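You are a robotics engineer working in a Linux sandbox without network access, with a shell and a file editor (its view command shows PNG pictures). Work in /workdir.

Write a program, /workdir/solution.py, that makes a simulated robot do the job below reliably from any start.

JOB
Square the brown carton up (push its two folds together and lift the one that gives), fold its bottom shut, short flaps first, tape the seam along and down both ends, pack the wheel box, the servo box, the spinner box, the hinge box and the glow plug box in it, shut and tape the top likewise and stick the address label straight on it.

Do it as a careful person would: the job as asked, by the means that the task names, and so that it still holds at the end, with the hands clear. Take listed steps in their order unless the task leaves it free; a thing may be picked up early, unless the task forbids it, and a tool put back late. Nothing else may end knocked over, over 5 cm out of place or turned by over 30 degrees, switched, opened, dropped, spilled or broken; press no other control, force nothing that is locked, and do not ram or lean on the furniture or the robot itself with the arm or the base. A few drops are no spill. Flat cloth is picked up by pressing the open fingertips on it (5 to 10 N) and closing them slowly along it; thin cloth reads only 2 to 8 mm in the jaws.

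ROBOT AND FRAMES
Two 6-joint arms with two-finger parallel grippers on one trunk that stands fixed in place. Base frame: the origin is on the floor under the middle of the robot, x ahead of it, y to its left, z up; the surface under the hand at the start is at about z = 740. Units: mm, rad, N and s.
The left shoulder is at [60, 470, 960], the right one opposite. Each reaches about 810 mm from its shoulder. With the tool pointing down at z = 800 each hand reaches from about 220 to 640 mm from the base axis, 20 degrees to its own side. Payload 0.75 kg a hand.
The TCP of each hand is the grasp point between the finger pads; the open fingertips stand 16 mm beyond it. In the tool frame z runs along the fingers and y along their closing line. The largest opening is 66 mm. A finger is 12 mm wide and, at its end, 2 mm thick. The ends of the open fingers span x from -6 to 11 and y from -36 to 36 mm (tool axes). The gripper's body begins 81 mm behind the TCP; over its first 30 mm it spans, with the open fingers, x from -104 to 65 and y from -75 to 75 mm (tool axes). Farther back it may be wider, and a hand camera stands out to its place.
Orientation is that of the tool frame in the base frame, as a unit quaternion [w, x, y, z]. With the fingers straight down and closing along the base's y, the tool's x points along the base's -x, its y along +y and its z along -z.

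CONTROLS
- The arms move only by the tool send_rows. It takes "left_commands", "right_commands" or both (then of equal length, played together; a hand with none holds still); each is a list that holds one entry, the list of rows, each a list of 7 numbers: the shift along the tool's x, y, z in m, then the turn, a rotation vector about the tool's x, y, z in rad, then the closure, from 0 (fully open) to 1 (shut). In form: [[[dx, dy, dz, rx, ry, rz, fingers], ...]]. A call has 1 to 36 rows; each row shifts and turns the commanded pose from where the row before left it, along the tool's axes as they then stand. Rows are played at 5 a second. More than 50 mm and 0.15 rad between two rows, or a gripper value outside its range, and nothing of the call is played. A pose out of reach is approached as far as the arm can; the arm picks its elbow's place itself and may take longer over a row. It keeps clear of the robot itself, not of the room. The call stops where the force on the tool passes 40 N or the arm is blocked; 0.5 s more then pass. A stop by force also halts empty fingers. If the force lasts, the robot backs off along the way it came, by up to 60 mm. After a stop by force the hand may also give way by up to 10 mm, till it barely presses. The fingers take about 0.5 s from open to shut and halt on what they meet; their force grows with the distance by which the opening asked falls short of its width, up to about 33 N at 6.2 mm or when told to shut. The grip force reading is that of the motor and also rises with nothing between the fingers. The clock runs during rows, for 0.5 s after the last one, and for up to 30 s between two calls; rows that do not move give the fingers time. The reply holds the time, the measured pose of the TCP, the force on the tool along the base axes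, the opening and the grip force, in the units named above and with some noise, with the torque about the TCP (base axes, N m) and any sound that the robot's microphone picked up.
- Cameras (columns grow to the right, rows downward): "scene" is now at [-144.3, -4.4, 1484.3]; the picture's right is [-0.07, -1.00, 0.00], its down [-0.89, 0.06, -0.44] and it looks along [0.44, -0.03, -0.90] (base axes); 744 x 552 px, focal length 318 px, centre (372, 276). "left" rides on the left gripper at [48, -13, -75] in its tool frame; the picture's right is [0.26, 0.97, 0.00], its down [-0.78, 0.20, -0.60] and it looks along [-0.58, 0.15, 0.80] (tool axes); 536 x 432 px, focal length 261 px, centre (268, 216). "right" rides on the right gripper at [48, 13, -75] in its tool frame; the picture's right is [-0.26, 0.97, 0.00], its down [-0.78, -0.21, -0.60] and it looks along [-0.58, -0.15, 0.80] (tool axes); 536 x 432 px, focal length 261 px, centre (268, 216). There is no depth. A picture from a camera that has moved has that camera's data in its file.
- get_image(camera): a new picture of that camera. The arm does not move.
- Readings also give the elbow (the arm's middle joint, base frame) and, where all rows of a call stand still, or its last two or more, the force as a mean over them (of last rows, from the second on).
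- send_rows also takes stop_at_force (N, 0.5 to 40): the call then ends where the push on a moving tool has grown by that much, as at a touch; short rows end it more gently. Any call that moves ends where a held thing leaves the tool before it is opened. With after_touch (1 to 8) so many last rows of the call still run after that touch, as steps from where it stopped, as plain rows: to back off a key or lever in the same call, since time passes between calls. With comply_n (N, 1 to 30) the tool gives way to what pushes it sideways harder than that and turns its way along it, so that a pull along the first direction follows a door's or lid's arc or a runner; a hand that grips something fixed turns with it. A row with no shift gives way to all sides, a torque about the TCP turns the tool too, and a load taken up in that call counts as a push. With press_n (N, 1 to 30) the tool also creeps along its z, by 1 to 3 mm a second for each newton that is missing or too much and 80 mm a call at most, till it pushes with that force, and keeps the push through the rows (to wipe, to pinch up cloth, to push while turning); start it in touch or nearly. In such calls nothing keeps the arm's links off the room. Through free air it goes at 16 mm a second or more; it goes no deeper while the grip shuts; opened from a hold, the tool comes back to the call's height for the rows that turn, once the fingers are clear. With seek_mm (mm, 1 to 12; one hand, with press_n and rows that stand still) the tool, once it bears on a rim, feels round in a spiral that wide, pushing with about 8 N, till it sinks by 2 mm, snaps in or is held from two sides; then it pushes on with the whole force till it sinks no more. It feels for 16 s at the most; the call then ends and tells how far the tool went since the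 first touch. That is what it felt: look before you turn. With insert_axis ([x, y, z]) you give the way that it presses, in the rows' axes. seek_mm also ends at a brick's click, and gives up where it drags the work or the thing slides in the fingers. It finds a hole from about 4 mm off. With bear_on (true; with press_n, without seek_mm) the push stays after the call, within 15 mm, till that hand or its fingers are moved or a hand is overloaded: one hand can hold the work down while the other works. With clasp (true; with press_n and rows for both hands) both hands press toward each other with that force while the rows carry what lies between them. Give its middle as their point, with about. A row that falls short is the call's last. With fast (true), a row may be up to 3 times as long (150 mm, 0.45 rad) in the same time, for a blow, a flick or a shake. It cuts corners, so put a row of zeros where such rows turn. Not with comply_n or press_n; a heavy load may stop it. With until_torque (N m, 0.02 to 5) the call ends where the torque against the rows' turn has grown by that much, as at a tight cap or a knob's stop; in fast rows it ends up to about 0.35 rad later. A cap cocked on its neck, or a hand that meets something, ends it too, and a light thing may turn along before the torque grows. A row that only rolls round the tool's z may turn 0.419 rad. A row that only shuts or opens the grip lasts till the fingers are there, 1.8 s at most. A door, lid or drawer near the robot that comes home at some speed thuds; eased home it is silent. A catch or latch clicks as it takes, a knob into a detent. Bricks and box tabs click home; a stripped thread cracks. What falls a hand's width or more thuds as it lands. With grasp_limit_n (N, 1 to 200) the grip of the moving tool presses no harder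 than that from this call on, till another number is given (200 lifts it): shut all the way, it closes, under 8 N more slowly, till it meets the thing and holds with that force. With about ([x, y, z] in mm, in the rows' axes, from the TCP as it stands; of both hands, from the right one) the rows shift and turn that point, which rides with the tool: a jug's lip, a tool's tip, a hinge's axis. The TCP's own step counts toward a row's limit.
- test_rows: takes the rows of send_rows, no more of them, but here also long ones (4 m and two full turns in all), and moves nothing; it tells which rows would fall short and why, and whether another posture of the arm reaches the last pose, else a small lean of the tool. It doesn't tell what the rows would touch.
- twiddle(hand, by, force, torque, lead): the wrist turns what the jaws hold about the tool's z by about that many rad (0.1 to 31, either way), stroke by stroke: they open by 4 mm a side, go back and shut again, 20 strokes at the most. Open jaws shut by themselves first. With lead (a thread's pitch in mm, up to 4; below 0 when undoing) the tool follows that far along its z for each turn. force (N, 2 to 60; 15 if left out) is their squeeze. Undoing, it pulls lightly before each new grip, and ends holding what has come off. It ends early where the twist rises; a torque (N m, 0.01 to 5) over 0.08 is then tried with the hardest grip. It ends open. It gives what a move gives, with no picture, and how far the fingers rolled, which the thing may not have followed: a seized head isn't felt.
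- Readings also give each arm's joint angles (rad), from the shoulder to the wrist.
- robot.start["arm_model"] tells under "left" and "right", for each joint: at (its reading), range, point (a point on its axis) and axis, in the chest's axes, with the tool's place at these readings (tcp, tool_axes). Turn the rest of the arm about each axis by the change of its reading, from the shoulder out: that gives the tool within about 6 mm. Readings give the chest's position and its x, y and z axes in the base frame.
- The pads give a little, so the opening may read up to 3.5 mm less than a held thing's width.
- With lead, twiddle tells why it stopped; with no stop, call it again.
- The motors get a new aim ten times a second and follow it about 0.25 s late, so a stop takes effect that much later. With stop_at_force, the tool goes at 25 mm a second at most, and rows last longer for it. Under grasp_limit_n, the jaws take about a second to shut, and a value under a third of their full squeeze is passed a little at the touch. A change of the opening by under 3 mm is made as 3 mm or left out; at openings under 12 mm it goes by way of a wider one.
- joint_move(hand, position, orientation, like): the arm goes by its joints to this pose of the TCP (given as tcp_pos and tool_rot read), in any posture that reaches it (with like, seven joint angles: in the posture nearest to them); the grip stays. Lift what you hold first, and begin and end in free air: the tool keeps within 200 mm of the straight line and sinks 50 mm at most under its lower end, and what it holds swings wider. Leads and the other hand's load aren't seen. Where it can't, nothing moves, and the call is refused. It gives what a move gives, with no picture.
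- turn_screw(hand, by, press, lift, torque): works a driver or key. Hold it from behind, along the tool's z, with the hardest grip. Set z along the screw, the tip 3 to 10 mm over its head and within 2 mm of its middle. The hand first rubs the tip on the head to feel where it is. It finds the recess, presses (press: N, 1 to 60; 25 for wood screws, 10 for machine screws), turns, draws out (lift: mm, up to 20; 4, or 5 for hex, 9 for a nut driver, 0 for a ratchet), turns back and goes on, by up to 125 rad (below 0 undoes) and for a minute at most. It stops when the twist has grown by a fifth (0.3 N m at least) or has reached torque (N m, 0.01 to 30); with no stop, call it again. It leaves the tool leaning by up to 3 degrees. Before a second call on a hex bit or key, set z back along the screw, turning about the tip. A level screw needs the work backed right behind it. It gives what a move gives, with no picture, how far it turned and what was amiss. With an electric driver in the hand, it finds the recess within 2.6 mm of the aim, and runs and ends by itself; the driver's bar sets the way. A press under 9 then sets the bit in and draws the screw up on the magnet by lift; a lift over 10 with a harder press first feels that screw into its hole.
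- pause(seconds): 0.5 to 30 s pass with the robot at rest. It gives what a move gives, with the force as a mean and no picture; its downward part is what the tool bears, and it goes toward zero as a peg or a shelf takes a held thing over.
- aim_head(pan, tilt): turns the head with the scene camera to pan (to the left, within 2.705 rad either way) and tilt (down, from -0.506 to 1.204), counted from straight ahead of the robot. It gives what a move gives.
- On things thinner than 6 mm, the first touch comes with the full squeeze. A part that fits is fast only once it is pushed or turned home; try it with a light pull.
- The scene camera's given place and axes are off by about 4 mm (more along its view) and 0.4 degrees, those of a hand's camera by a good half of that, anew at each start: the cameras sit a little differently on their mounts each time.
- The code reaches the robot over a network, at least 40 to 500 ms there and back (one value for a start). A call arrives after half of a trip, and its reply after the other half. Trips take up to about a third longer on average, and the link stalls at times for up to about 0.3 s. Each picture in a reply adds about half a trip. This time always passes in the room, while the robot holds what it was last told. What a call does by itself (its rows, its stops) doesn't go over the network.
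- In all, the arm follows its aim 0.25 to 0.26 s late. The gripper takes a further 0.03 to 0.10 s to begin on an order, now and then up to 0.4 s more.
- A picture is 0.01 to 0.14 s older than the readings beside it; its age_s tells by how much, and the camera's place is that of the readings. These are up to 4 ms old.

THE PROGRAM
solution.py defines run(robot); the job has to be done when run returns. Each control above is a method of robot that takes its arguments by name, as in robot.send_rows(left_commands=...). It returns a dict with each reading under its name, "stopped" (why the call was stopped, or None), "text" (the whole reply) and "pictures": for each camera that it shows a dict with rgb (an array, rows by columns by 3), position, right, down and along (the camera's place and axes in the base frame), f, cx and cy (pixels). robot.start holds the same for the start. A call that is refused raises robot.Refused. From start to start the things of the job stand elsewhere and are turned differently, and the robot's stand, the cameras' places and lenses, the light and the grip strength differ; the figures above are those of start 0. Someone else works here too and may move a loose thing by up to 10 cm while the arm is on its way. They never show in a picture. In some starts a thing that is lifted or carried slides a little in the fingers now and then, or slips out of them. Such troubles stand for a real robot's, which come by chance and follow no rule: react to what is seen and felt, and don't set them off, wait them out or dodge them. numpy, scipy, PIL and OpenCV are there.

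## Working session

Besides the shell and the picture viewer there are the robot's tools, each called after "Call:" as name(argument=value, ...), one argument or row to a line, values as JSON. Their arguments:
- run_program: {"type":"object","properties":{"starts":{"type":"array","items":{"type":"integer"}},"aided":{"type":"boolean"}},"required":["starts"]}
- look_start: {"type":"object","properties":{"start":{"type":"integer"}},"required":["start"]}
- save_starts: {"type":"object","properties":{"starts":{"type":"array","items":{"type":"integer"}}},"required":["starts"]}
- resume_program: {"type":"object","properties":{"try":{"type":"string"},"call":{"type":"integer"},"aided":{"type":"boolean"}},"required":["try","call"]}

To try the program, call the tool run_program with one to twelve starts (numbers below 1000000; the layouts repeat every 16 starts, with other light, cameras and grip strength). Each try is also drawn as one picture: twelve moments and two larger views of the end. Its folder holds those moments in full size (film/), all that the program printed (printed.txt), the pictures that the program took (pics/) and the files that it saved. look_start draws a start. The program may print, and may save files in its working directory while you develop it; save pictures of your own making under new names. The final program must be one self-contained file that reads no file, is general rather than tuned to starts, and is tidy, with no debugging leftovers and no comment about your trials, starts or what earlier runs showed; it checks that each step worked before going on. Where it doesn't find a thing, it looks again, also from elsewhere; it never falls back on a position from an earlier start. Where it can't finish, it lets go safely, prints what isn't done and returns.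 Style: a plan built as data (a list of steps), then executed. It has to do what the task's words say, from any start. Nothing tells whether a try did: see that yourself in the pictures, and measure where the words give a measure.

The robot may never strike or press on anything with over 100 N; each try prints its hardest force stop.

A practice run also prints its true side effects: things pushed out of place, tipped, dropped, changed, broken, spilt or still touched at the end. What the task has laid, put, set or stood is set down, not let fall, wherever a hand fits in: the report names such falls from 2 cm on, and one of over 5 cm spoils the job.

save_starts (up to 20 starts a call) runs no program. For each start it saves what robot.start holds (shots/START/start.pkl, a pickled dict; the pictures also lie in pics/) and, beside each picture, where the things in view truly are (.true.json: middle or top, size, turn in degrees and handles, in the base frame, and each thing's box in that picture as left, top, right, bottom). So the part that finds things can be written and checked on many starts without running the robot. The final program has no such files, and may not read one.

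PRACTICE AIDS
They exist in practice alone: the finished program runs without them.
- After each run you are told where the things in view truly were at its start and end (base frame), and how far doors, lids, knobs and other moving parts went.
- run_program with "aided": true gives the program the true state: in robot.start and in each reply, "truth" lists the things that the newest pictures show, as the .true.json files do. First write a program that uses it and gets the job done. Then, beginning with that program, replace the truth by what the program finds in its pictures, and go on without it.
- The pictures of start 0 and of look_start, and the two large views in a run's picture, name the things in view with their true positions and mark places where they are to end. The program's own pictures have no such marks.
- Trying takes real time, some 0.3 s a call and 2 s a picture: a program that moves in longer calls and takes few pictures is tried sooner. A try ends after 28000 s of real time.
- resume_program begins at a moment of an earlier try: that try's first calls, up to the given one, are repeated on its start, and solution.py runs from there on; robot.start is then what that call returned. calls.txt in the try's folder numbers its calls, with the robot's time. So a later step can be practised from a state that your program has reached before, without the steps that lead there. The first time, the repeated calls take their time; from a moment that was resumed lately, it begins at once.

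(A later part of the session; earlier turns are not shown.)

Call:
run_program(
  starts=[160,161,162,163,164,165,166,155,156,157,158,175],
)

```text
start 160: the program ran to its end; ended at 912 s after 389 calls; force stops 0; side effects: none; picture: runs/119_start160/film.png
truly, at the start (base frame, mm): brown carton middle [302.0, -146.0, 742.0], turned -88.0 degrees; wheel box middle [402.0, 163.0, 753.0], turned -169.0 degrees; brown carton inside top [258.0, -148.0, 818.0], turned -88.0 degrees; servo box middle [503.0, 120.0, 755.0], turned 91.0 degrees; spinner box middle [289.0, 248.0, 760.0], turned 21.0 degrees; hinge box middle [450.0, 313.0, 750.0], turned 109.0 degrees; glow plug box middle [306.0, 113.0, 751.0], turned -99.0 degrees; address label middle [481.0, -459.0, 815.0], turned -98.0 degrees; carton leaflet middle [577.0, -165.0, 885.0], turned -90.0 degrees; brown carton back top flap middle [396.0, -293.0, 751.0], turned to 0.0 degrees (shut 90.0, open 0.0); brown carton back wall middle [307.0, -296.0, 751.0], turned to 178.0 degrees (shut 90.0, open 0.0); brown carton front top flap middle [391.0, -143.0, 742.0], turned to 0.0 degrees (shut 90.0, open 0.0); brown carton left top flap middle [386.0, -109.0, 748.0], turned to 0.0 degrees (shut 90.0, open 0.0); brown carton left wall middle [301.0, -111.0, 748.0], turned to 2.0 degrees (shut 90.0, open 0.0); brown carton back bottom flap middle [218.0, -299.0, 751.0], turned to 0.0 degrees (shut 90.0, open 0.0); brown carton front bottom flap middle [213.0, -149.0, 742.0], turned to 0.0 degrees (shut 90.0, open 0.0)
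truly, at the end (base frame, mm): glow plug box middle [418.0, -100.0, 758.0], turned 49.0 degrees; address label middle [330.0, -114.0, 845.0], turned 50.0 degrees; brown carton left wall middle [264.0, -18.0, 792.0], turned to 88.3 degrees (shut 90.0, open 0.0); brown carton left top flap middle [294.0, -42.0, 839.0], turned to 90.8 degrees (shut 90.0, open 0.0); brown carton front top flap middle [373.0, -58.0, 843.0], turned to 90.3 degrees (shut 90.0, open 0.0); brown carton back top flap middle [327.0, -121.0, 843.0], turned to 90.2 degrees (shut 90.0, open 0.0); brown carton back wall middle [303.0, -150.0, 792.0], turned to 91.7 degrees (shut 90.0, open 0.0); brown carton right top flap middle [406.0, -137.0, 837.0], turned to 93.5 degrees (shut 90.0, open 0.0); brown carton right wall middle [436.0, -161.0, 792.0], turned to 88.3 degrees (shut 90.0, open 0.0); label feeder middle [507.0, -462.0, 777.0], turned -98.0 degrees; blue tape gun middle [402.0, -648.0, 769.0], turned 12.0 degrees; carton leaflet middle [582.0, -165.0, 885.0], turned -90.0 degrees
truly, parts that move: brown carton back top flap turns from 90 (shut) to 0 (open) degrees: 0 at the start, -44.3 to 90.5 on the way, 90.2 at the end; brown carton back wall turns from 90 (shut) to 0 (open) degrees: 178 at the start, 45 to 178 on the way, 91.7 at the end; brown carton front top flap turns from 90 (shut) to 0 (open) degrees: 0 at the start, -44.3 to 90.4 on the way, 90.3 at the end; brown carton left top flap turns from 90 (shut) to 0 (open) degrees: 0 at the start, -0.6 to 149.2 on the way, 90.8 at the end; brown carton left wall turns from 90 (shut) to 0 (open) degrees: 2 at the start, 2 to 135 on the way, 88.3 at the end; brown carton back bottom flap turns from 90 (shut) to 0 (open) degrees: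 0 at the start, -1.2 to 90.4 on the way, 90 at the end; brown carton front bottom flap turns from 90 (shut) to 0 (open) degrees: 0 at the start, -0.8 to 90.4 on the way, 90 at the end; brown carton left bottom flap turns from 90 (shut) to 0 (open) degrees: 0 at the start, 0 to 151.8 on the way, 89.9 at the end

start 161: the program ran to its end; ended at 746 s after 348 calls; force stops 0; side effects: none; picture: runs/119_start161/film.png
truly, at the start (base frame, mm): brown carton middle [390.0, -51.0, 742.0], turned -84.0 degrees; wheel box middle [320.0, 283.0, 753.0], turned -15.0 degrees; brown carton inside top [345.0, -56.0, 818.0], turned -84.0 degrees; servo box middle [311.0, 160.0, 755.0], turned -8.0 degrees; spinner box middle [396.0, 377.0, 760.0], turned -131.0 degrees; hinge box middle [572.0, 258.0, 750.0], turned -97.0 degrees; glow plug box middle [588.0, 356.0, 751.0], turned 1.0 degrees; address label middle [580.0, -358.0, 815.0], turned -95.0 degrees; brown carton back bottom flap middle [318.0, -210.0, 751.0], turned to 0.0 degrees (shut 90.0, open 0.0); brown carton front bottom flap middle [301.0, -61.0, 742.0], turned to 0.0 degrees (shut 90.0, open 0.0); brown carton left bottom flap middle [301.0, -25.0, 748.0], turned to 0.0 degrees (shut 90.0, open 0.0); brown carton back wall middle [406.0, -200.0, 751.0], turned to 178.0 degrees (shut 90.0, open 0.0); brown carton left wall middle [386.0, -16.0, 748.0], turned to 2.0 degrees (shut 90.0, open 0.0); brown carton back top flap middle [494.0, -190.0, 751.0], turned to 0.0 degrees (shut 90.0, open 0.0); brown carton front top flap middle [478.0, -41.0, 742.0], turned to 0.0 degrees (shut 90.0, open 0.0); brown carton left top flap middle [470.0, -7.0, 748.0], turned to 0.0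 degrees (shut 90.0, open 0.0)
truly, at the end (base frame, mm): brown carton middle [431.0, -32.0, 792.0], turned -39.0 degrees; address label middle [364.0, -118.0, 845.0], turned 51.0 degrees; blue tape gun middle [465.0, -550.0, 769.0], turned 10.0 degrees; brown carton back top flap middle [362.0, -124.0, 843.0], turned to 90.3 degrees (shut 90.0, open 0.0); brown carton right top flap middle [441.0, -140.0, 836.0], turned to 94.2 degrees (shut 90.0, open 0.0); brown carton back wall middle [338.0, -154.0, 792.0], turned to 91.7 degrees (shut 90.0, open 0.0); brown carton right wall middle [471.0, -163.0, 792.0], turned to 88.3 degrees (shut 90.0, open 0.0); label feeder middle [606.0, -360.0, 777.0], turned -95.0 degrees; brown carton front top flap middle [407.0, -61.0, 843.0], turned to 90.3 degrees (shut 90.0, open 0.0); brown carton left top flap middle [328.0, -45.0, 839.0], turned to 90.4 degrees (shut 90.0, open 0.0)
truly, parts that move: brown carton back bottom flap turns from 90 (shut) to 0 (open) degrees: 0 at the start, -5.7 to 90.5 on the way, 90.1 at the end; brown carton front bottom flap turns from 90 (shut) to 0 (open) degrees: 0 at the start, 0 to 90.5 on the way, 90.1 at the end; brown carton left bottom flap turns from 90 (shut) to 0 (open) degrees: 0 at the start, 0 to 156.4 on the way, 90 at the end; brown carton back wall turns from 90 (shut) to 0 (open) degrees: 178 at the start, 45 to 178 on the way, 91.7 at the end; brown carton left wall turns from 90 (shut) to 0 (open) degrees: 2 at the start, 2 to 135 on the way, 88.3 at the end; brown carton back top flap turns from 90 (shut) to 0 (open) degrees: 0 at the start, -44.6 to 90.5 on the way, 90.3 at the end; brown carton front top flap turns from 90 (shut) to 0 (open) degrees: 0 at the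 start, -44.2 to 90.4 on the way, 90.3 at the end; brown carton left top flap turns from 90 (shut) to 0 (open) degrees: 0 at the start, -0.3 to 146.8 on the way, 90.4 at the end

start 162: the program ran to its end; ended at 810 s after 358 calls; force stops 0; side effects: none; picture: runs/119_start162/film.png
truly, at the start (base frame, mm): brown carton middle [420.0, -10.0, 742.0], turned -90.0 degrees; wheel box middle [407.0, 209.0, 753.0], turned 68.0 degrees; brown carton inside top [375.0, -10.0, 818.0], turned -90.0 degrees; servo box middle [318.0, 365.0, 755.0], turned -176.0 degrees; spinner box middle [278.0, 212.0, 760.0], turned 89.0 degrees; hinge box middle [498.0, 342.0, 750.0], turned -34.0 degrees; glow plug box middle [283.0, 283.0, 751.0], turned 179.0 degrees; address label middle [555.0, -375.0, 815.0], turned -90.0 degrees; brown carton back bottom flap middle [331.0, -160.0, 751.0], turned to 0.0 degrees (shut 90.0, open 0.0); brown carton front bottom flap middle [331.0, -10.0, 742.0], turned to 0.0 degrees (shut 90.0, open 0.0); brown carton back wall middle [420.0, -160.0, 751.0], turned to 178.0 degrees (shut 90.0, open 0.0); brown carton left bottom flap middle [335.0, 25.0, 748.0], turned to 0.0 degrees (shut 90.0, open 0.0); brown carton left wall middle [420.0, 25.0, 748.0], turned to 2.0 degrees (shut 90.0, open 0.0); brown carton back top flap middle [509.0, -160.0, 751.0], turned to 0.0 degrees (shut 90.0, open 0.0); brown carton front top flap middle [509.0, -10.0, 742.0], turned to 0.0 degrees (shut 90.0, open 0.0); brown carton left top flap middle [505.0, 25.0, 748.0], turned to 0.0 degrees (shut 90.0, open 0.0)
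truly, at the end (base frame, mm): brown carton middle [422.0, -27.0, 792.0], turned -38.0 degrees; address label middle [358.0, -116.0, 845.0], turned 52.0 degrees; blue tape gun middle [456.0, -521.0, 769.0], turned 5.0 degrees; brown carton back top flap middle [355.0, -122.0, 843.0], turned to 90.2 degrees (shut 90.0, open 0.0); brown carton right top flap middle [434.0, -136.0, 837.0], turned to 93.6 degrees (shut 90.0, open 0.0); brown carton back wall middle [332.0, -152.0, 792.0], turned to 92.5 degrees (shut 90.0, open 0.0); label feeder middle [581.0, -375.0, 777.0], turned -90.0 degrees; brown carton right wall middle [464.0, -159.0, 792.0], turned to 87.5 degrees (shut 90.0, open 0.0); brown carton front top flap middle [398.0, -57.0, 843.0], turned to 90.3 degrees (shut 90.0, open 0.0)
truly, parts that move: brown carton back bottom flap turns from 90 (shut) to 0 (open) degrees: 0 at the start, -6.2 to 90.5 on the way, 90.1 at the end; brown carton front bottom flap turns from 90 (shut) to 0 (open) degrees: 0 at the start, -1.4 to 90.4 on the way, 90.1 at the end; brown carton back wall turns from 90 (shut) to 0 (open) degrees: 178 at the start, 46.1 to 178 on the way, 92.5 at the end; brown carton left bottom flap turns from 90 (shut) to 0 (open) degrees: 0 at the start, 0 to 154.1 on the way, 89.9 at the end; brown carton left wall turns from 90 (shut) to 0 (open) degrees: 2 at the start, 2 to 133.9 on the way, 87.5 at the end; brown carton back top flap turns from 90 (shut) to 0 (open) degrees: 0 at the start, -44.7 to 90.4 on the way, 90.2 at the end; brown carton front top flap turns from 90 (shut) to 0 (open) degrees: 0 at the start, -44.9 to 90.3 on the way, 90.3 at the end; brown carton left top flap turns from 90 (shut) to 0 (open) degrees: 0 at the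 start, 0 to 149 on the way, 90.5 at the end

start 163: the program ran to its end; ended at 780 s after 344 calls; force stops 0; side effects: none; picture: runs/119_start163/film.png
truly, at the start (base frame, mm): brown carton middle [470.0, 40.0, 742.0], turned -90.0 degrees; wheel box middle [616.0, 362.0, 753.0], turned 79.0 degrees; brown carton inside top [425.0, 40.0, 818.0], turned -90.0 degrees; servo box middle [493.0, 215.0, 755.0], turned 139.0 degrees; spinner box middle [625.0, 265.0, 760.0], turned 112.0 degrees; hinge box middle [492.0, 381.0, 750.0], turned 158.0 degrees; glow plug box middle [406.0, 411.0, 751.0], turned 104.0 degrees; address label middle [605.0, -325.0, 815.0], turned -90.0 degrees; brown carton back bottom flap middle [381.0, -110.0, 751.0], turned to 0.0 degrees (shut 90.0, open 0.0); brown carton left bottom flap middle [385.0, 75.0, 748.0], turned to 0.0 degrees (shut 90.0, open 0.0); brown carton left wall middle [470.0, 75.0, 748.0], turned to 2.0 degrees (shut 90.0, open 0.0); brown carton front bottom flap middle [381.0, 40.0, 742.0], turned to 0.0 degrees (shut 90.0, open 0.0); brown carton back wall middle [470.0, -110.0, 751.0], turned to 178.0 degrees (shut 90.0, open 0.0); brown carton left top flap middle [555.0, 75.0, 748.0], turned to 0.0 degrees (shut 90.0, open 0.0); brown carton front top flap middle [559.0, 40.0, 742.0], turned to 0.0 degrees (shut 90.0, open 0.0); brown carton back top flap middle [559.0, -110.0, 751.0], turned to 0.0 degrees (shut 90.0, open 0.0)
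truly, at the end (base frame, mm): brown carton middle [426.0, -23.0, 792.0], turned -37.0 degrees; address label middle [362.0, -112.0, 845.0], turned 53.0 degrees; blue tape gun middle [507.0, -467.0, 769.0], turned 3.0 degrees; brown carton back top flap middle [361.0, -118.0, 843.0], turned to 90.2 degrees (shut 90.0, open 0.0); brown carton right top flap middle [440.0, -131.0, 836.0], turned to 94.4 degrees (shut 90.0, open 0.0); brown carton back wall middle [338.0, -148.0, 792.0], turned to 92.4 degrees (shut 90.0, open 0.0); brown carton right wall middle [471.0, -153.0, 792.0], turned to 87.6 degrees (shut 90.0, open 0.0); brown carton front top flap middle [403.0, -53.0, 843.0], turned to 90.3 degrees (shut 90.0, open 0.0); label feeder middle [631.0, -325.0, 777.0], turned -90.0 degrees; brown carton left top flap middle [324.0, -40.0, 839.0], turned to 90.5 degrees (shut 90.0, open 0.0)
truly, parts that move: brown carton back bottom flap turns from 90 (shut) to 0 (open) degrees: 0 at the start, -5.4 to 90.4 on the way, 90 at the end; brown carton left bottom flap turns from 90 (shut) to 0 (open) degrees: 0 at the start, 0 to 154.7 on the way, 89.9 at the end; brown carton left wall turns from 90 (shut) to 0 (open) degrees: 2 at the start, 2 to 131.6 on the way, 87.6 at the end; brown carton front bottom flap turns from 90 (shut) to 0 (open) degrees: 0 at the start, -0.4 to 90.4 on the way, 90 at the end; brown carton back wall turns from 90 (shut) to 0 (open) degrees: 178 at the start, 48.4 to 178 on the way, 92.4 at the end; brown carton left top flap turns from 90 (shut) to 0 (open) degrees: 0 at the start, -0.4 to 149.1 on the way, 90.5 at the end; brown carton front top flap turns from 90 (shut) to 0 (open) degrees: 0 at the start, -43.5 to 90.4 on the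 way, 90.3 at the end; brown carton back top flap turns from 90 (shut) to 0 (open) degrees: 0 at the start, -45.1 to 90.5 on the way, 90.2 at the end

start 164: the program ran to its end; ended at 875 s after 378 calls; force stops 0; side effects: none; picture: runs/119_start164/film.png
truly, at the start (base frame, mm): wheel box middle [517.0, 237.0, 753.0], turned -26.0 degrees; brown carton inside top [389.0, -87.0, 818.0], turned -78.0 degrees; servo box middle [351.0, 334.0, 755.0], turned -36.0 degrees; spinner box middle [432.0, 138.0, 760.0], turned -70.0 degrees; hinge box middle [639.0, 247.0, 750.0], turned 92.0 degrees; glow plug box middle [549.0, 136.0, 751.0], turned 101.0 degrees; address label middle [528.0, -418.0, 815.0], turned -77.0 degrees; brown carton left bottom flap middle [342.0, -61.0, 748.0], turned to 0.0 degrees (shut 90.0, open 0.0); brown carton front bottom flap middle [346.0, -96.0, 742.0], turned to 0.0 degrees (shut 90.0, open 0.0); brown carton back bottom flap middle [376.0, -243.0, 751.0], turned to 0.0 degrees (shut 90.0, open 0.0); brown carton left wall middle [426.0, -43.0, 748.0], turned to 2.0 degrees (shut 90.0, open 0.0); brown carton back wall middle [463.0, -225.0, 751.0], turned to 178.0 degrees (shut 90.0, open 0.0); brown carton left top flap middle [509.0, -26.0, 748.0], turned to 0.0 degrees (shut 90.0, open 0.0); brown carton front top flap middle [520.0, -60.0, 742.0], turned to 0.0 degrees (shut 90.0, open 0.0); brown carton back top flap middle [550.0, -207.0, 751.0], turned to 0.0 degrees (shut 90.0, open 0.0); carton leaflet middle [677.0, -115.0, 885.0], turned -90.0 degrees
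truly, at the end (base frame, mm): brown carton middle [430.0, -33.0, 792.0], turned -39.0 degrees; address label middle [362.0, -120.0, 845.0], turned 51.0 degrees; brown carton back top flap middle [361.0, -126.0, 843.0], turned to 90.3 degrees (shut 90.0, open 0.0); label feeder middle [553.0, -413.0, 777.0], turned -77.0 degrees; brown carton right top flap middle [440.0, -142.0, 836.0], turned to 94.6 degrees (shut 90.0, open 0.0); brown carton back wall middle [337.0, -155.0, 792.0], turned to 92.2 degrees (shut 90.0, open 0.0); brown carton right wall middle [470.0, -165.0, 792.0], turned to 87.8 degrees (shut 90.0, open 0.0); brown carton front top flap middle [406.0, -62.0, 843.0], turned to 90.3 degrees (shut 90.0, open 0.0); blue tape gun middle [566.0, -589.0, 769.0], turned 5.0 degrees; brown carton left top flap middle [327.0, -46.0, 839.0], turned to 90.0 degrees (shut 90.0, open 0.0)
truly, parts that move: brown carton left bottom flap turns from 90 (shut) to 0 (open) degrees: 0 at the start, 0 to 153.7 on the way, 89.9 at the end; brown carton front bottom flap turns from 90 (shut) to 0 (open) degrees: 0 at the start, -1.3 to 90.4 on the way, 90 at the end; brown carton back bottom flap turns from 90 (shut) to 0 (open) degrees: 0 at the start, -5.9 to 90.4 on the way, 90.1 at the end; brown carton left wall turns from 90 (shut) to 0 (open) degrees: 2 at the start, 2 to 134.9 on the way, 87.8 at the end; brown carton back wall turns from 90 (shut) to 0 (open) degrees: 178 at the start, 45.1 to 178 on the way, 92.2 at the end; brown carton left top flap turns from 90 (shut) to 0 (open) degrees: 0 at the start, -0.2 to 147.5 on the way, 90 at the end; brown carton front top flap turns from 90 (shut) to 0 (open) degrees: 0 at the start, -43.9 to 90.4 on the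 way, 90.3 at the end; brown carton back top flap turns from 90 (shut) to 0 (open) degrees: 0 at the start, -43.6 to 90.5 on the way, 90.3 at the end

start 165: the program ran to its end; ended at 972 s after 383 calls; force stops 2, the hardest at 50 N; side effects: none; picture: runs/119_start165/film.png
truly, at the start (base frame, mm): brown carton middle [363.0, -101.0, 742.0], turned -84.0 degrees; wheel box middle [461.0, 102.0, 753.0], turned -90.0 degrees; brown carton inside top [318.0, -105.0, 818.0], turned -84.0 degrees; servo box middle [334.0, 187.0, 755.0], turned 63.0 degrees; spinner box middle [586.0, 213.0, 760.0], turned 110.0 degrees; hinge box middle [451.0, 233.0, 750.0], turned 142.0 degrees; glow plug box middle [338.0, 284.0, 751.0], turned 50.0 degrees; address label middle [497.0, -424.0, 815.0], turned -90.0 degrees; brown carton back wall middle [378.0, -250.0, 751.0], turned to 178.0 degrees (shut 90.0, open 0.0); brown carton back top flap middle [467.0, -240.0, 751.0], turned to 0.0 degrees (shut 90.0, open 0.0); brown carton left wall middle [359.0, -66.0, 748.0], turned to 2.0 degrees (shut 90.0, open 0.0); brown carton back bottom flap middle [290.0, -259.0, 751.0], turned to 0.0 degrees (shut 90.0, open 0.0); brown carton front top flap middle [451.0, -91.0, 742.0], turned to 0.0 degrees (shut 90.0, open 0.0); brown carton left top flap middle [444.0, -57.0, 748.0], turned to 0.0 degrees (shut 90.0, open 0.0); brown carton front bottom flap middle [274.0, -110.0, 742.0], turned to 0.0 degrees (shut 90.0, open 0.0); brown carton left bottom flap middle [275.0, -75.0, 748.0], turned to 0.0 degrees (shut 90.0, open 0.0)
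truly, at the end (base frame, mm): brown carton middle [428.0, -20.0, 792.0], turned -37.0 degrees; address label middle [365.0, -110.0, 845.0], turned 54.0 degrees; label feeder middle [523.0, -424.0, 777.0], turned -90.0 degrees; brown carton back top flap middle [364.0, -116.0, 843.0], turned to 90.2 degrees (shut 90.0, open 0.0); blue tape gun middle [438.0, -606.0, 769.0], turned 6.0 degrees; brown carton right top flap middle [443.0, -129.0, 837.0], turned to 92.8 degrees (shut 90.0, open 0.0); brown carton back wall middle [341.0, -147.0, 792.0], turned to 92.5 degrees (shut 90.0, open 0.0); brown carton right wall middle [474.0, -150.0, 792.0], turned to 87.5 degrees (shut 90.0, open 0.0); brown carton front top flap middle [405.0, -51.0, 843.0], turned to 90.3 degrees (shut 90.0, open 0.0); brown carton left top flap middle [327.0, -38.0, 839.0], turned to 90.0 degrees (shut 90.0, open 0.0)
truly, parts that move: brown carton back wall turns from 90 (shut) to 0 (open) degrees: 178 at the start, 45 to 178 on the way, 92.5 at the end; brown carton back top flap turns from 90 (shut) to 0 (open) degrees: 0 at the start, -44.5 to 90.4 on the way, 90.2 at the end; brown carton left wall turns from 90 (shut) to 0 (open) degrees: 2 at the start, 2 to 135 on the way, 87.5 at the end; brown carton back bottom flap turns from 90 (shut) to 0 (open) degrees: 0 at the start, -7.7 to 90.4 on the way, 90.1 at the end; brown carton front top flap turns from 90 (shut) to 0 (open) degrees: 0 at the start, -41.7 to 90.3 on the way, 90.3 at the end; brown carton left top flap turns from 90 (shut) to 0 (open) degrees: 0 at the start, -0.7 to 148.3 on the way, 90 at the end; brown carton front bottom flap turns from 90 (shut) to 0 (open) degrees: 0 at the start, -1.4 to 90.4 on the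 way, 90 at the end; brown carton left bottom flap turns from 90 (shut) to 0 (open) degrees: 0 at the start, -5.3 to 153.7 on the way, 89.9 at the end

start 166: the program ran to its end; ended at 919 s after 415 calls; force stops 0; side effects: none; picture: runs/119_start166/film.png
truly, at the start (base frame, mm): brown carton middle [406.0, -128.0, 742.0], turned -71.0 degrees; wheel box middle [417.0, 308.0, 753.0], turned -128.0 degrees; brown carton inside top [364.0, -142.0, 818.0], turned -71.0 degrees; servo box middle [466.0, 155.0, 755.0], turned -146.0 degrees; spinner box middle [543.0, 48.0, 760.0], turned -139.0 degrees; hinge box middle [659.0, 113.0, 750.0], turned 92.0 degrees; glow plug box middle [432.0, 55.0, 751.0], turned 72.0 degrees; address label middle [646.0, -467.0, 815.0], turned -93.0 degrees; brown carton back bottom flap middle [372.0, -298.0, 751.0], turned to 0.0 degrees (shut 90.0, open 0.0); brown carton front bottom flap middle [322.0, -157.0, 742.0], turned to 0.0 degrees (shut 90.0, open 0.0); brown carton left bottom flap middle [314.0, -123.0, 748.0], turned to 0.0 degrees (shut 90.0, open 0.0); brown carton back wall middle [456.0, -269.0, 751.0], turned to 178.0 degrees (shut 90.0, open 0.0); brown carton left wall middle [394.0, -95.0, 748.0], turned to 2.0 degrees (shut 90.0, open 0.0); brown carton back top flap middle [539.0, -240.0, 751.0], turned to 0.0 degrees (shut 90.0, open 0.0); brown carton front top flap middle [490.0, -98.0, 742.0], turned to 0.0 degrees (shut 90.0, open 0.0); brown carton left top flap middle [475.0, -66.0, 748.0], turned to 0.0 degrees (shut 90.0, open 0.0)
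truly, at the end (base frame, mm): brown carton middle [425.0, -24.0, 792.0], turned -38.0 degrees; address label middle [359.0, -112.0, 845.0], turned 53.0 degrees; brown carton back top flap middle [359.0, -119.0, 843.0], turned to 90.2 degrees (shut 90.0, open 0.0); brown carton right top flap middle [438.0, -132.0, 836.0], turned to 94.3 degrees (shut 90.0, open 0.0); brown carton back wall middle [336.0, -149.0, 792.0], turned to 92.3 degrees (shut 90.0, open 0.0); brown carton right wall middle [469.0, -154.0, 792.0], turned to 87.7 degrees (shut 90.0, open 0.0); brown carton front top flap middle [401.0, -54.0, 843.0], turned to 90.3 degrees (shut 90.0, open 0.0); brown carton left top flap middle [322.0, -40.0, 839.0], turned to 90.2 degrees (shut 90.0, open 0.0)
truly, parts that move: brown carton back bottom flap turns from 90 (shut) to 0 (open) degrees: 0 at the start, -4.7 to 90.4 on the way, 90.1 at the end; brown carton front bottom flap turns from 90 (shut) to 0 (open) degrees: 0 at the start, 0 to 90.4 on the way, 90 at the end; brown carton left bottom flap turns from 90 (shut) to 0 (open) degrees: 0 at the start, 0 to 156 on the way, 89.9 at the end; brown carton back wall turns from 90 (shut) to 0 (open) degrees: 178 at the start, 45 to 178 on the way, 92.3 at the end; brown carton left wall turns from 90 (shut) to 0 (open) degrees: 2 at the start, 2 to 135 on the way, 87.7 at the end; brown carton back top flap turns from 90 (shut) to 0 (open) degrees: 0 at the start, -44.4 to 90.5 on the way, 90.2 at the end; brown carton front top flap turns from 90 (shut) to 0 (open) degrees: 0 at the start, -44.2 to 90.4 on the way, 90.3 at the end; brown carton left top flap turns from 90 (shut) to 0 (open) degrees: 0 at the start, -0.3 to 148.4 on the way, 90.2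 at the end

start 155: the program ran to its end; ended at 772 s after 359 calls; force stops 0; side effects: none; picture: runs/119_start155/film.png
truly, at the start (base frame, mm): brown carton middle [420.0, -10.0, 742.0], turned -90.0 degrees; wheel box middle [415.0, 152.0, 753.0], turned 17.0 degrees; brown carton inside top [375.0, -10.0, 818.0], turned -90.0 degrees; servo box middle [301.0, 141.0, 755.0], turned 99.0 degrees; spinner box middle [399.0, 339.0, 760.0], turned -35.0 degrees; hinge box middle [558.0, 328.0, 750.0], turned 60.0 degrees; glow plug box middle [283.0, 345.0, 751.0], turned -114.0 degrees; address label middle [555.0, -375.0, 815.0], turned -90.0 degrees; brown carton front bottom flap middle [331.0, -10.0, 742.0], turned to 0.0 degrees (shut 90.0, open 0.0); brown carton left bottom flap middle [335.0, 25.0, 748.0], turned to 0.0 degrees (shut 90.0, open 0.0); brown carton back bottom flap middle [331.0, -160.0, 751.0], turned to 0.0 degrees (shut 90.0, open 0.0); brown carton left wall middle [420.0, 25.0, 748.0], turned to 2.0 degrees (shut 90.0, open 0.0); brown carton back wall middle [420.0, -160.0, 751.0], turned to 178.0 degrees (shut 90.0, open 0.0); brown carton left top flap middle [505.0, 25.0, 748.0], turned to 0.0 degrees (shut 90.0, open 0.0); brown carton front top flap middle [509.0, -10.0, 742.0], turned to 0.0 degrees (shut 90.0, open 0.0); brown carton back top flap middle [509.0, -160.0, 751.0], turned to 0.0 degrees (shut 90.0, open 0.0)
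truly, at the end (base frame, mm): brown carton middle [420.0, -30.0, 792.0], turned -39.0 degrees; address label middle [355.0, -117.0, 845.0], turned 52.0 degrees; blue tape gun middle [462.0, -515.0, 769.0], turned 5.0 degrees; brown carton back top flap middle [354.0, -124.0, 843.0], turned to 90.2 degrees (shut 90.0, open 0.0); brown carton right top flap middle [432.0, -139.0, 836.0], turned to 94.7 degrees (shut 90.0, open 0.0); brown carton back wall middle [330.0, -154.0, 792.0], turned to 92.6 degrees (shut 90.0, open 0.0); label feeder middle [581.0, -375.0, 777.0], turned -90.0 degrees; brown carton right wall middle [463.0, -162.0, 792.0], turned to 87.4 degrees (shut 90.0, open 0.0); brown carton front top flap middle [397.0, -60.0, 843.0], turned to 90.3 degrees (shut 90.0, open 0.0); brown carton left top flap middle [318.0, -45.0, 839.0], turned to 90.7 degrees (shut 90.0, open 0.0)
truly, parts that move: brown carton front bottom flap turns from 90 (shut) to 0 (open) degrees: 0 at the start, -1.4 to 90.4 on the way, 90 at the end; brown carton left bottom flap turns from 90 (shut) to 0 (open) degrees: 0 at the start, 0 to 152.6 on the way, 89.9 at the end; brown carton back bottom flap turns from 90 (shut) to 0 (open) degrees: 0 at the start, -5 to 90.4 on the way, 90 at the end; brown carton left wall turns from 90 (shut) to 0 (open) degrees: 2 at the start, 2 to 130.8 on the way, 87.4 at the end; brown carton back wall turns from 90 (shut) to 0 (open) degrees: 178 at the start, 49.2 to 178 on the way, 92.6 at the end; brown carton left top flap turns from 90 (shut) to 0 (open) degrees: 0 at the start, -0.1 to 149.3 on the way, 90.7 at the end; brown carton front top flap turns from 90 (shut) to 0 (open) degrees: 0 at the start, -43.8 to 90.3 on the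 way, 90.3 at the end; brown carton back top flap turns from 90 (shut) to 0 (open) degrees: 0 at the start, -44.5 to 90.4 on the way, 90.2 at the end

start 156: the program ran to its end; ended at 908 s after 378 calls; force stops 0; side effects: none; picture: runs/119_start156/film.png
truly, at the start (base frame, mm): brown carton middle [473.0, 3.0, 742.0], turned -93.0 degrees; wheel box middle [507.0, 196.0, 753.0], turned -73.0 degrees; brown carton inside top [428.0, 5.0, 818.0], turned -93.0 degrees; servo box middle [511.0, 380.0, 755.0], turned 103.0 degrees; spinner box middle [401.0, 241.0, 760.0], turned -103.0 degrees; hinge box middle [705.0, 275.0, 750.0], turned -126.0 degrees; glow plug box middle [503.0, 285.0, 751.0], turned -10.0 degrees; address label middle [671.0, -352.0, 815.0], turned -91.0 degrees; brown carton back bottom flap middle [375.0, -141.0, 751.0], turned to 0.0 degrees (shut 90.0, open 0.0); brown carton front bottom flap middle [384.0, 8.0, 742.0], turned to 0.0 degrees (shut 90.0, open 0.0); brown carton left bottom flap middle [390.0, 43.0, 748.0], turned to 0.0 degrees (shut 90.0, open 0.0); brown carton back wall middle [463.0, -147.0, 751.0], turned to 178.0 degrees (shut 90.0, open 0.0); brown carton left wall middle [475.0, 38.0, 748.0], turned to 2.0 degrees (shut 90.0, open 0.0); brown carton back top flap middle [552.0, -152.0, 751.0], turned to 0.0 degrees (shut 90.0, open 0.0); brown carton front top flap middle [561.0, -3.0, 742.0], turned to 0.0 degrees (shut 90.0, open 0.0); brown carton left top flap middle [559.0, 33.0, 748.0], turned to 0.0 degrees (shut 90.0, open 0.0)
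truly, at the end (base frame, mm): brown carton middle [478.0, -28.0, 792.0], turned -39.0 degrees; address label middle [408.0, -112.0, 845.0], turned 52.0 degrees; brown carton back top flap middle [410.0, -121.0, 843.0], turned to 90.2 degrees (shut 90.0, open 0.0); brown carton back wall middle [386.0, -151.0, 792.0], turned to 91.8 degrees (shut 90.0, open 0.0); blue tape gun middle [564.0, -513.0, 769.0], turned 2.0 degrees; brown carton right wall middle [520.0, -159.0, 792.0], turned to 88.2 degrees (shut 90.0, open 0.0); brown carton front top flap middle [454.0, -58.0, 843.0], turned to 90.3 degrees (shut 90.0, open 0.0); brown carton left top flap middle [375.0, -42.0, 839.0], turned to 90.0 degrees (shut 90.0, open 0.0)
truly, parts that move: brown carton back bottom flap turns from 90 (shut) to 0 (open) degrees: 0 at the start, -6 to 90.4 on the way, 90.1 at the end; brown carton front bottom flap turns from 90 (shut) to 0 (open) degrees: 0 at the start, -1.4 to 90.4 on the way, 90 at the end; brown carton left bottom flap turns from 90 (shut) to 0 (open) degrees: 0 at the start, 0 to 155 on the way, 89.9 at the end; brown carton back wall turns from 90 (shut) to 0 (open) degrees: 178 at the start, 47.8 to 178 on the way, 91.8 at the end; brown carton left wall turns from 90 (shut) to 0 (open) degrees: 2 at the start, 2 to 132.2 on the way, 88.2 at the end; brown carton back top flap turns from 90 (shut) to 0 (open) degrees: 0 at the start, -44.4 to 90.5 on the way, 90.2 at the end; brown carton front top flap turns from 90 (shut) to 0 (open) degrees: 0 at the start, -46.4 to 90.4 on the way, 90.3 at the end; brown carton left top flap turns from 90 (shut) to 0 (open) degrees: 0 at the start, 0 to 148.1 on the way, 90 at the end

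start 157: the program ran to its end; ended at 856 s after 326 calls; force stops 0; side effects: none; picture: runs/119_start157/film.png
truly, at the start (base frame, mm): brown carton middle [420.0, -10.0, 742.0], turned -90.0 degrees; wheel box middle [444.0, 395.0, 753.0], turned 22.0 degrees; brown carton inside top [375.0, -10.0, 818.0], turned -90.0 degrees; servo box middle [499.0, 232.0, 755.0], turned 60.0 degrees; spinner box middle [543.0, 343.0, 760.0], turned -84.0 degrees; hinge box middle [404.0, 263.0, 750.0], turned -158.0 degrees; glow plug box middle [286.0, 374.0, 751.0], turned 120.0 degrees; address label middle [555.0, -375.0, 815.0], turned -90.0 degrees; brown carton left bottom flap middle [335.0, 25.0, 748.0], turned to 0.0 degrees (shut 90.0, open 0.0); brown carton front bottom flap middle [331.0, -10.0, 742.0], turned to 0.0 degrees (shut 90.0, open 0.0); brown carton left wall middle [420.0, 25.0, 748.0], turned to 2.0 degrees (shut 90.0, open 0.0); brown carton back bottom flap middle [331.0, -160.0, 751.0], turned to 0.0 degrees (shut 90.0, open 0.0); brown carton back wall middle [420.0, -160.0, 751.0], turned to 178.0 degrees (shut 90.0, open 0.0); carton leaflet middle [627.0, -65.0, 885.0], turned -90.0 degrees; brown carton left top flap middle [505.0, 25.0, 748.0], turned to 0.0 degrees (shut 90.0, open 0.0); brown carton front top flap middle [509.0, -10.0, 742.0], turned to 0.0 degrees (shut 90.0, open 0.0)
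truly, at the end (base frame, mm): brown carton middle [430.0, -25.0, 792.0], turned -37.0 degrees; address label middle [367.0, -113.0, 845.0], turned 52.0 degrees; blue tape gun middle [456.0, -522.0, 769.0], turned 6.0 degrees; brown carton back top flap middle [362.0, -119.0, 843.0], turned to 90.3 degrees (shut 90.0, open 0.0); brown carton right top flap middle [443.0, -133.0, 836.0], turned to 94.4 degrees (shut 90.0, open 0.0); brown carton back wall middle [339.0, -149.0, 792.0], turned to 91.3 degrees (shut 90.0, open 0.0); label feeder middle [582.0, -375.0, 777.0], turned -90.0 degrees; brown carton right wall middle [473.0, -155.0, 792.0], turned to 88.7 degrees (shut 90.0, open 0.0); brown carton front top flap middle [407.0, -56.0, 843.0], turned to 90.4 degrees (shut 90.0, open 0.0); brown carton left top flap middle [327.0, -42.0, 838.0], turned to 91.3 degrees (shut 90.0, open 0.0)
truly, parts that move: brown carton left bottom flap turns from 90 (shut) to 0 (open) degrees: 0 at the start, 0 to 157.5 on the way, 90 at the end; brown carton front bottom flap turns from 90 (shut) to 0 (open) degrees: 0 at the start, 0 to 90.5 on the way, 90.1 at the end; brown carton left wall turns from 90 (shut) to 0 (open) degrees: 2 at the start, 2 to 134 on the way, 88.7 at the end; brown carton back bottom flap turns from 90 (shut) to 0 (open) degrees: 0 at the start, -6.1 to 90.5 on the way, 90.1 at the end; brown carton back wall turns from 90 (shut) to 0 (open) degrees: 178 at the start, 46 to 178 on the way, 91.3 at the end; brown carton left top flap turns from 90 (shut) to 0 (open) degrees: 0 at the start, -0.6 to 149.2 on the way, 91.3 at the end; brown carton front top flap turns from 90 (shut) to 0 (open) degrees: 0 at the start, -45 to 90.4 on the way,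 90.4 at the end; brown carton back top flap turns from 90 (shut) to 0 (open) degrees: 0 at the start, -44.6 to 90.5 on the way, 90.3 at the end

start 158: the program ran to its end; ended at 914 s after 439 calls; force stops 0; side effects: sc gun on the floor; picture: runs/119_start158/film.png
truly, at the start (base frame, mm): brown carton middle [450.0, 113.0, 742.0], turned -76.0 degrees; wheel box middle [656.0, 260.0, 753.0], turned -4.0 degrees; brown carton inside top [406.0, 102.0, 818.0], turned -76.0 degrees; servo box middle [417.0, 490.0, 755.0], turned -84.0 degrees; spinner box middle [635.0, 359.0, 760.0], turned -164.0 degrees; hinge box middle [528.0, 392.0, 750.0], turned 118.0 degrees; glow plug box middle [485.0, 292.0, 751.0], turned -8.0 degrees; address label middle [654.0, -303.0, 815.0], turned -93.0 degrees; brown carton back bottom flap middle [400.0, -54.0, 751.0], turned to 0.0 degrees (shut 90.0, open 0.0); brown carton left bottom flap middle [359.0, 127.0, 748.0], turned to 0.0 degrees (shut 90.0, open 0.0); brown carton left wall middle [441.0, 147.0, 748.0], turned to 2.0 degrees (shut 90.0, open 0.0); brown carton front bottom flap middle [364.0, 92.0, 742.0], turned to 0.0 degrees (shut 90.0, open 0.0); brown carton back wall middle [486.0, -32.0, 751.0], turned to 178.0 degrees (shut 90.0, open 0.0); brown carton left top flap middle [523.0, 168.0, 748.0], turned to 0.0 degrees (shut 90.0, open 0.0); brown carton front top flap middle [536.0, 135.0, 742.0], turned to 0.0 degrees (shut 90.0, open 0.0); brown carton back top flap middle [572.0, -10.0, 751.0], turned to 0.0 degrees (shut 90.0, open 0.0)
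truly, at the end (base frame, mm): brown carton middle [477.0, -21.0, 792.0], turned -35.0 degrees; address label middle [415.0, -112.0, 846.0], turned 55.0 degrees; brown carton back top flap middle [415.0, -119.0, 843.0], turned to 90.2 degrees (shut 90.0, open 0.0); brown carton back wall middle [393.0, -150.0, 792.0], turned to 92.4 degrees (shut 90.0, open 0.0); brown carton left top flap middle [376.0, -42.0, 839.0], turned to 90.5 degrees (shut 90.0, open 0.0)
truly, parts that move: brown carton back bottom flap turns from 90 (shut) to 0 (open) degrees: 0 at the start, -6.1 to 90.3 on the way, 90.1 at the end; brown carton left bottom flap turns from 90 (shut) to 0 (open) degrees: 0 at the start, 0 to 154.3 on the way, 89.9 at the end; brown carton left wall turns from 90 (shut) to 0 (open) degrees: 2 at the start, 2 to 133.5 on the way, 87.6 at the end; brown carton front bottom flap turns from 90 (shut) to 0 (open) degrees: 0 at the start, 0 to 90.4 on the way, 90 at the end; brown carton back wall turns from 90 (shut) to 0 (open) degrees: 178 at the start, 46.5 to 178 on the way, 92.4 at the end; brown carton left top flap turns from 90 (shut) to 0 (open) degrees: 0 at the start, 0 to 149 on the way, 90.5 at the end; brown carton front top flap turns from 90 (shut) to 0 (open) degrees: 0 at the start, -43.8 to 90.3 on the way, 90.3 at the end; brown carton back top flap turns from 90 (shut) to 0 (open) degrees: 0 at the start, -43.5 to 90.4 on the way, 90.2 at the end

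start 175: the program ran to its end; ended at 789 s after 346 calls; force stops 0; side effects: none; picture: runs/119_start175/film.png
truly, at the start (base frame, mm): brown carton middle [470.0, 90.0, 742.0], turned -90.0 degrees; wheel box middle [593.0, 424.0, 753.0], turned 84.0 degrees; brown carton inside top [425.0, 90.0, 818.0], turned -90.0 degrees; servo box middle [423.0, 299.0, 755.0], turned -132.0 degrees; spinner box middle [333.0, 334.0, 760.0], turned -58.0 degrees; hinge box middle [342.0, 470.0, 750.0], turned 83.0 degrees; glow plug box middle [435.0, 464.0, 751.0], turned 82.0 degrees; address label middle [605.0, -275.0, 815.0], turned -90.0 degrees; brown carton back bottom flap middle [381.0, -60.0, 751.0], turned to 0.0 degrees (shut 90.0, open 0.0); brown carton front bottom flap middle [381.0, 90.0, 742.0], turned to 0.0 degrees (shut 90.0, open 0.0); brown carton left bottom flap middle [385.0, 125.0, 748.0], turned to 0.0 degrees (shut 90.0, open 0.0); brown carton back wall middle [470.0, -60.0, 751.0], turned to 178.0 degrees (shut 90.0, open 0.0); brown carton left wall middle [470.0, 125.0, 748.0], turned to 2.0 degrees (shut 90.0, open 0.0); brown carton back top flap middle [559.0, -60.0, 751.0], turned to 0.0 degrees (shut 90.0, open 0.0); brown carton front top flap middle [559.0, 90.0, 742.0], turned to 0.0 degrees (shut 90.0, open 0.0); brown carton left top flap middle [555.0, 125.0, 748.0], turned to 0.0 degrees (shut 90.0, open 0.0)
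truly, at the end (base frame, mm): brown carton middle [420.0, -28.0, 792.0], turned -35.0 degrees; address label middle [358.0, -120.0, 845.0], turned 54.0 degrees; blue tape gun middle [504.0, -421.0, 769.0], turned 6.0 degrees; brown carton back top flap middle [358.0, -125.0, 843.0], turned to 90.3 degrees (shut 90.0, open 0.0); brown carton right top flap middle [438.0, -136.0, 836.0], turned to 95.2 degrees (shut 90.0, open 0.0); brown carton back wall middle [336.0, -157.0, 792.0], turned to 91.9 degrees (shut 90.0, open 0.0); brown carton right wall middle [469.0, -157.0, 792.0], turned to 88.1 degrees (shut 90.0, open 0.0); brown carton front top flap middle [398.0, -60.0, 843.0], turned to 90.3 degrees (shut 90.0, open 0.0); brown carton left top flap middle [318.0, -49.0, 838.0], turned to 91.1 degrees (shut 90.0, open 0.0)
truly, parts that move: brown carton back bottom flap turns from 90 (shut) to 0 (open) degrees: 0 at the start, -5.8 to 90.5 on the way, 90 at the end; brown carton front bottom flap turns from 90 (shut) to 0 (open) degrees: 0 at the start, 0 to 90.5 on the way, 90 at the end; brown carton left bottom flap turns from 90 (shut) to 0 (open) degrees: 0 at the start, 0 to 158.3 on the way, 90 at the end; brown carton back wall turns from 90 (shut) to 0 (open) degrees: 178 at the start, 45.6 to 178 on the way, 91.9 at the end; brown carton left wall turns from 90 (shut) to 0 (open) degrees: 2 at the start, 2 to 134.4 on the way, 88.1 at the end; brown carton back top flap turns from 90 (shut) to 0 (open) degrees: 0 at the start, -46.3 to 90.5 on the way, 90.3 at the end; brown carton front top flap turns from 90 (shut) to 0 (open) degrees: 0 at the start, -44.3 to 90.4 on the way, 90.3 at the end; brown carton left top flap turns from 90 (shut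) to 0 (open) degrees: 0 at the start, 0 to 149.1 on the way, 91.1 at the end
```

```bash
cd /workdir; W=170 V='   tape\| tape \[\| gun (\| held\| on ' tools/over 119
```

```text
## 119_start155
 [27 take the hands]END 353 757s
## 119_start156
 [27 take the hands]END 372 891s
## 119_start157
 [27 take the hands]END 320 838s
## 119_start158
 [3 square the carton] TROUBLE the carton does not give
 [3 square the carton] CHECK FAILED square the carton up
 [23 put the tape] TROUBLE the tape gun is not to be seen
 [23 put the tape] TROUBLE the tape gun is not to be seen
 [23 put the tape] TROUBLE the tape gun is not to be seen
 [23 put the tape] TROUBLE the tape gun is not to be seen
 [23 put the tape] TROUBLE the tape gun is not to be seen
 [23 put the tape] TROUBLE the tape gun is not to be seen
 [23 put the tape] TROUBLE the tape gun is not to be seen
 [23 put the tape]GAVE UP put the tape gun back after the top the tape gun is not to be seen
 [27 take the hands]END 433 899s
## 119_start160
 [2 make room for] CHECK FAILED make room for the carton
 [16 pack the hinge] TROUBLE the fingers have missed the hinge box
 [16 pack the hinge] CHECK FAILED pack the hinge box
 [27 take the hands]END 385 899s
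 [27 take the hands] TROUBLE a move was cut short: stopped in row 12 (left hand): the arm was blocked (arm near the robot's body); the commanded pose is now the measured 
## 119_start161
 [17 pack the glow] TROUBLE the glow plug box no longer lies under the fingers
 [17 pack the glow] CHECK FAILED pack the glow plug box
 [27 take the hands]END 342 732s
## 119_start162
 [2 make room for] TROUBLE the fingers have missed the wheel box
 [27 take the hands]END 352 794s
## 119_start163
 [27 take the hands]END 338 764s
## 119_start164
 [27 take the hands]END 372 858s
## 119_start165
 [4 stand it bottom] CHECK FAILED stand it bottom up
 [14 pack the servo] TROUBLE the servo box no longer lies under the fingers
 [14 pack the servo] CHECK FAILED pack the servo box
 [27 take the hands]END 377 954s
## 119_start166
 [15 pack the spinner] CHECK FAILED pack the spinner box
 [27 take the hands]END 409 903s
## 119_start175
 [27 take the hands]END 340 774s
```

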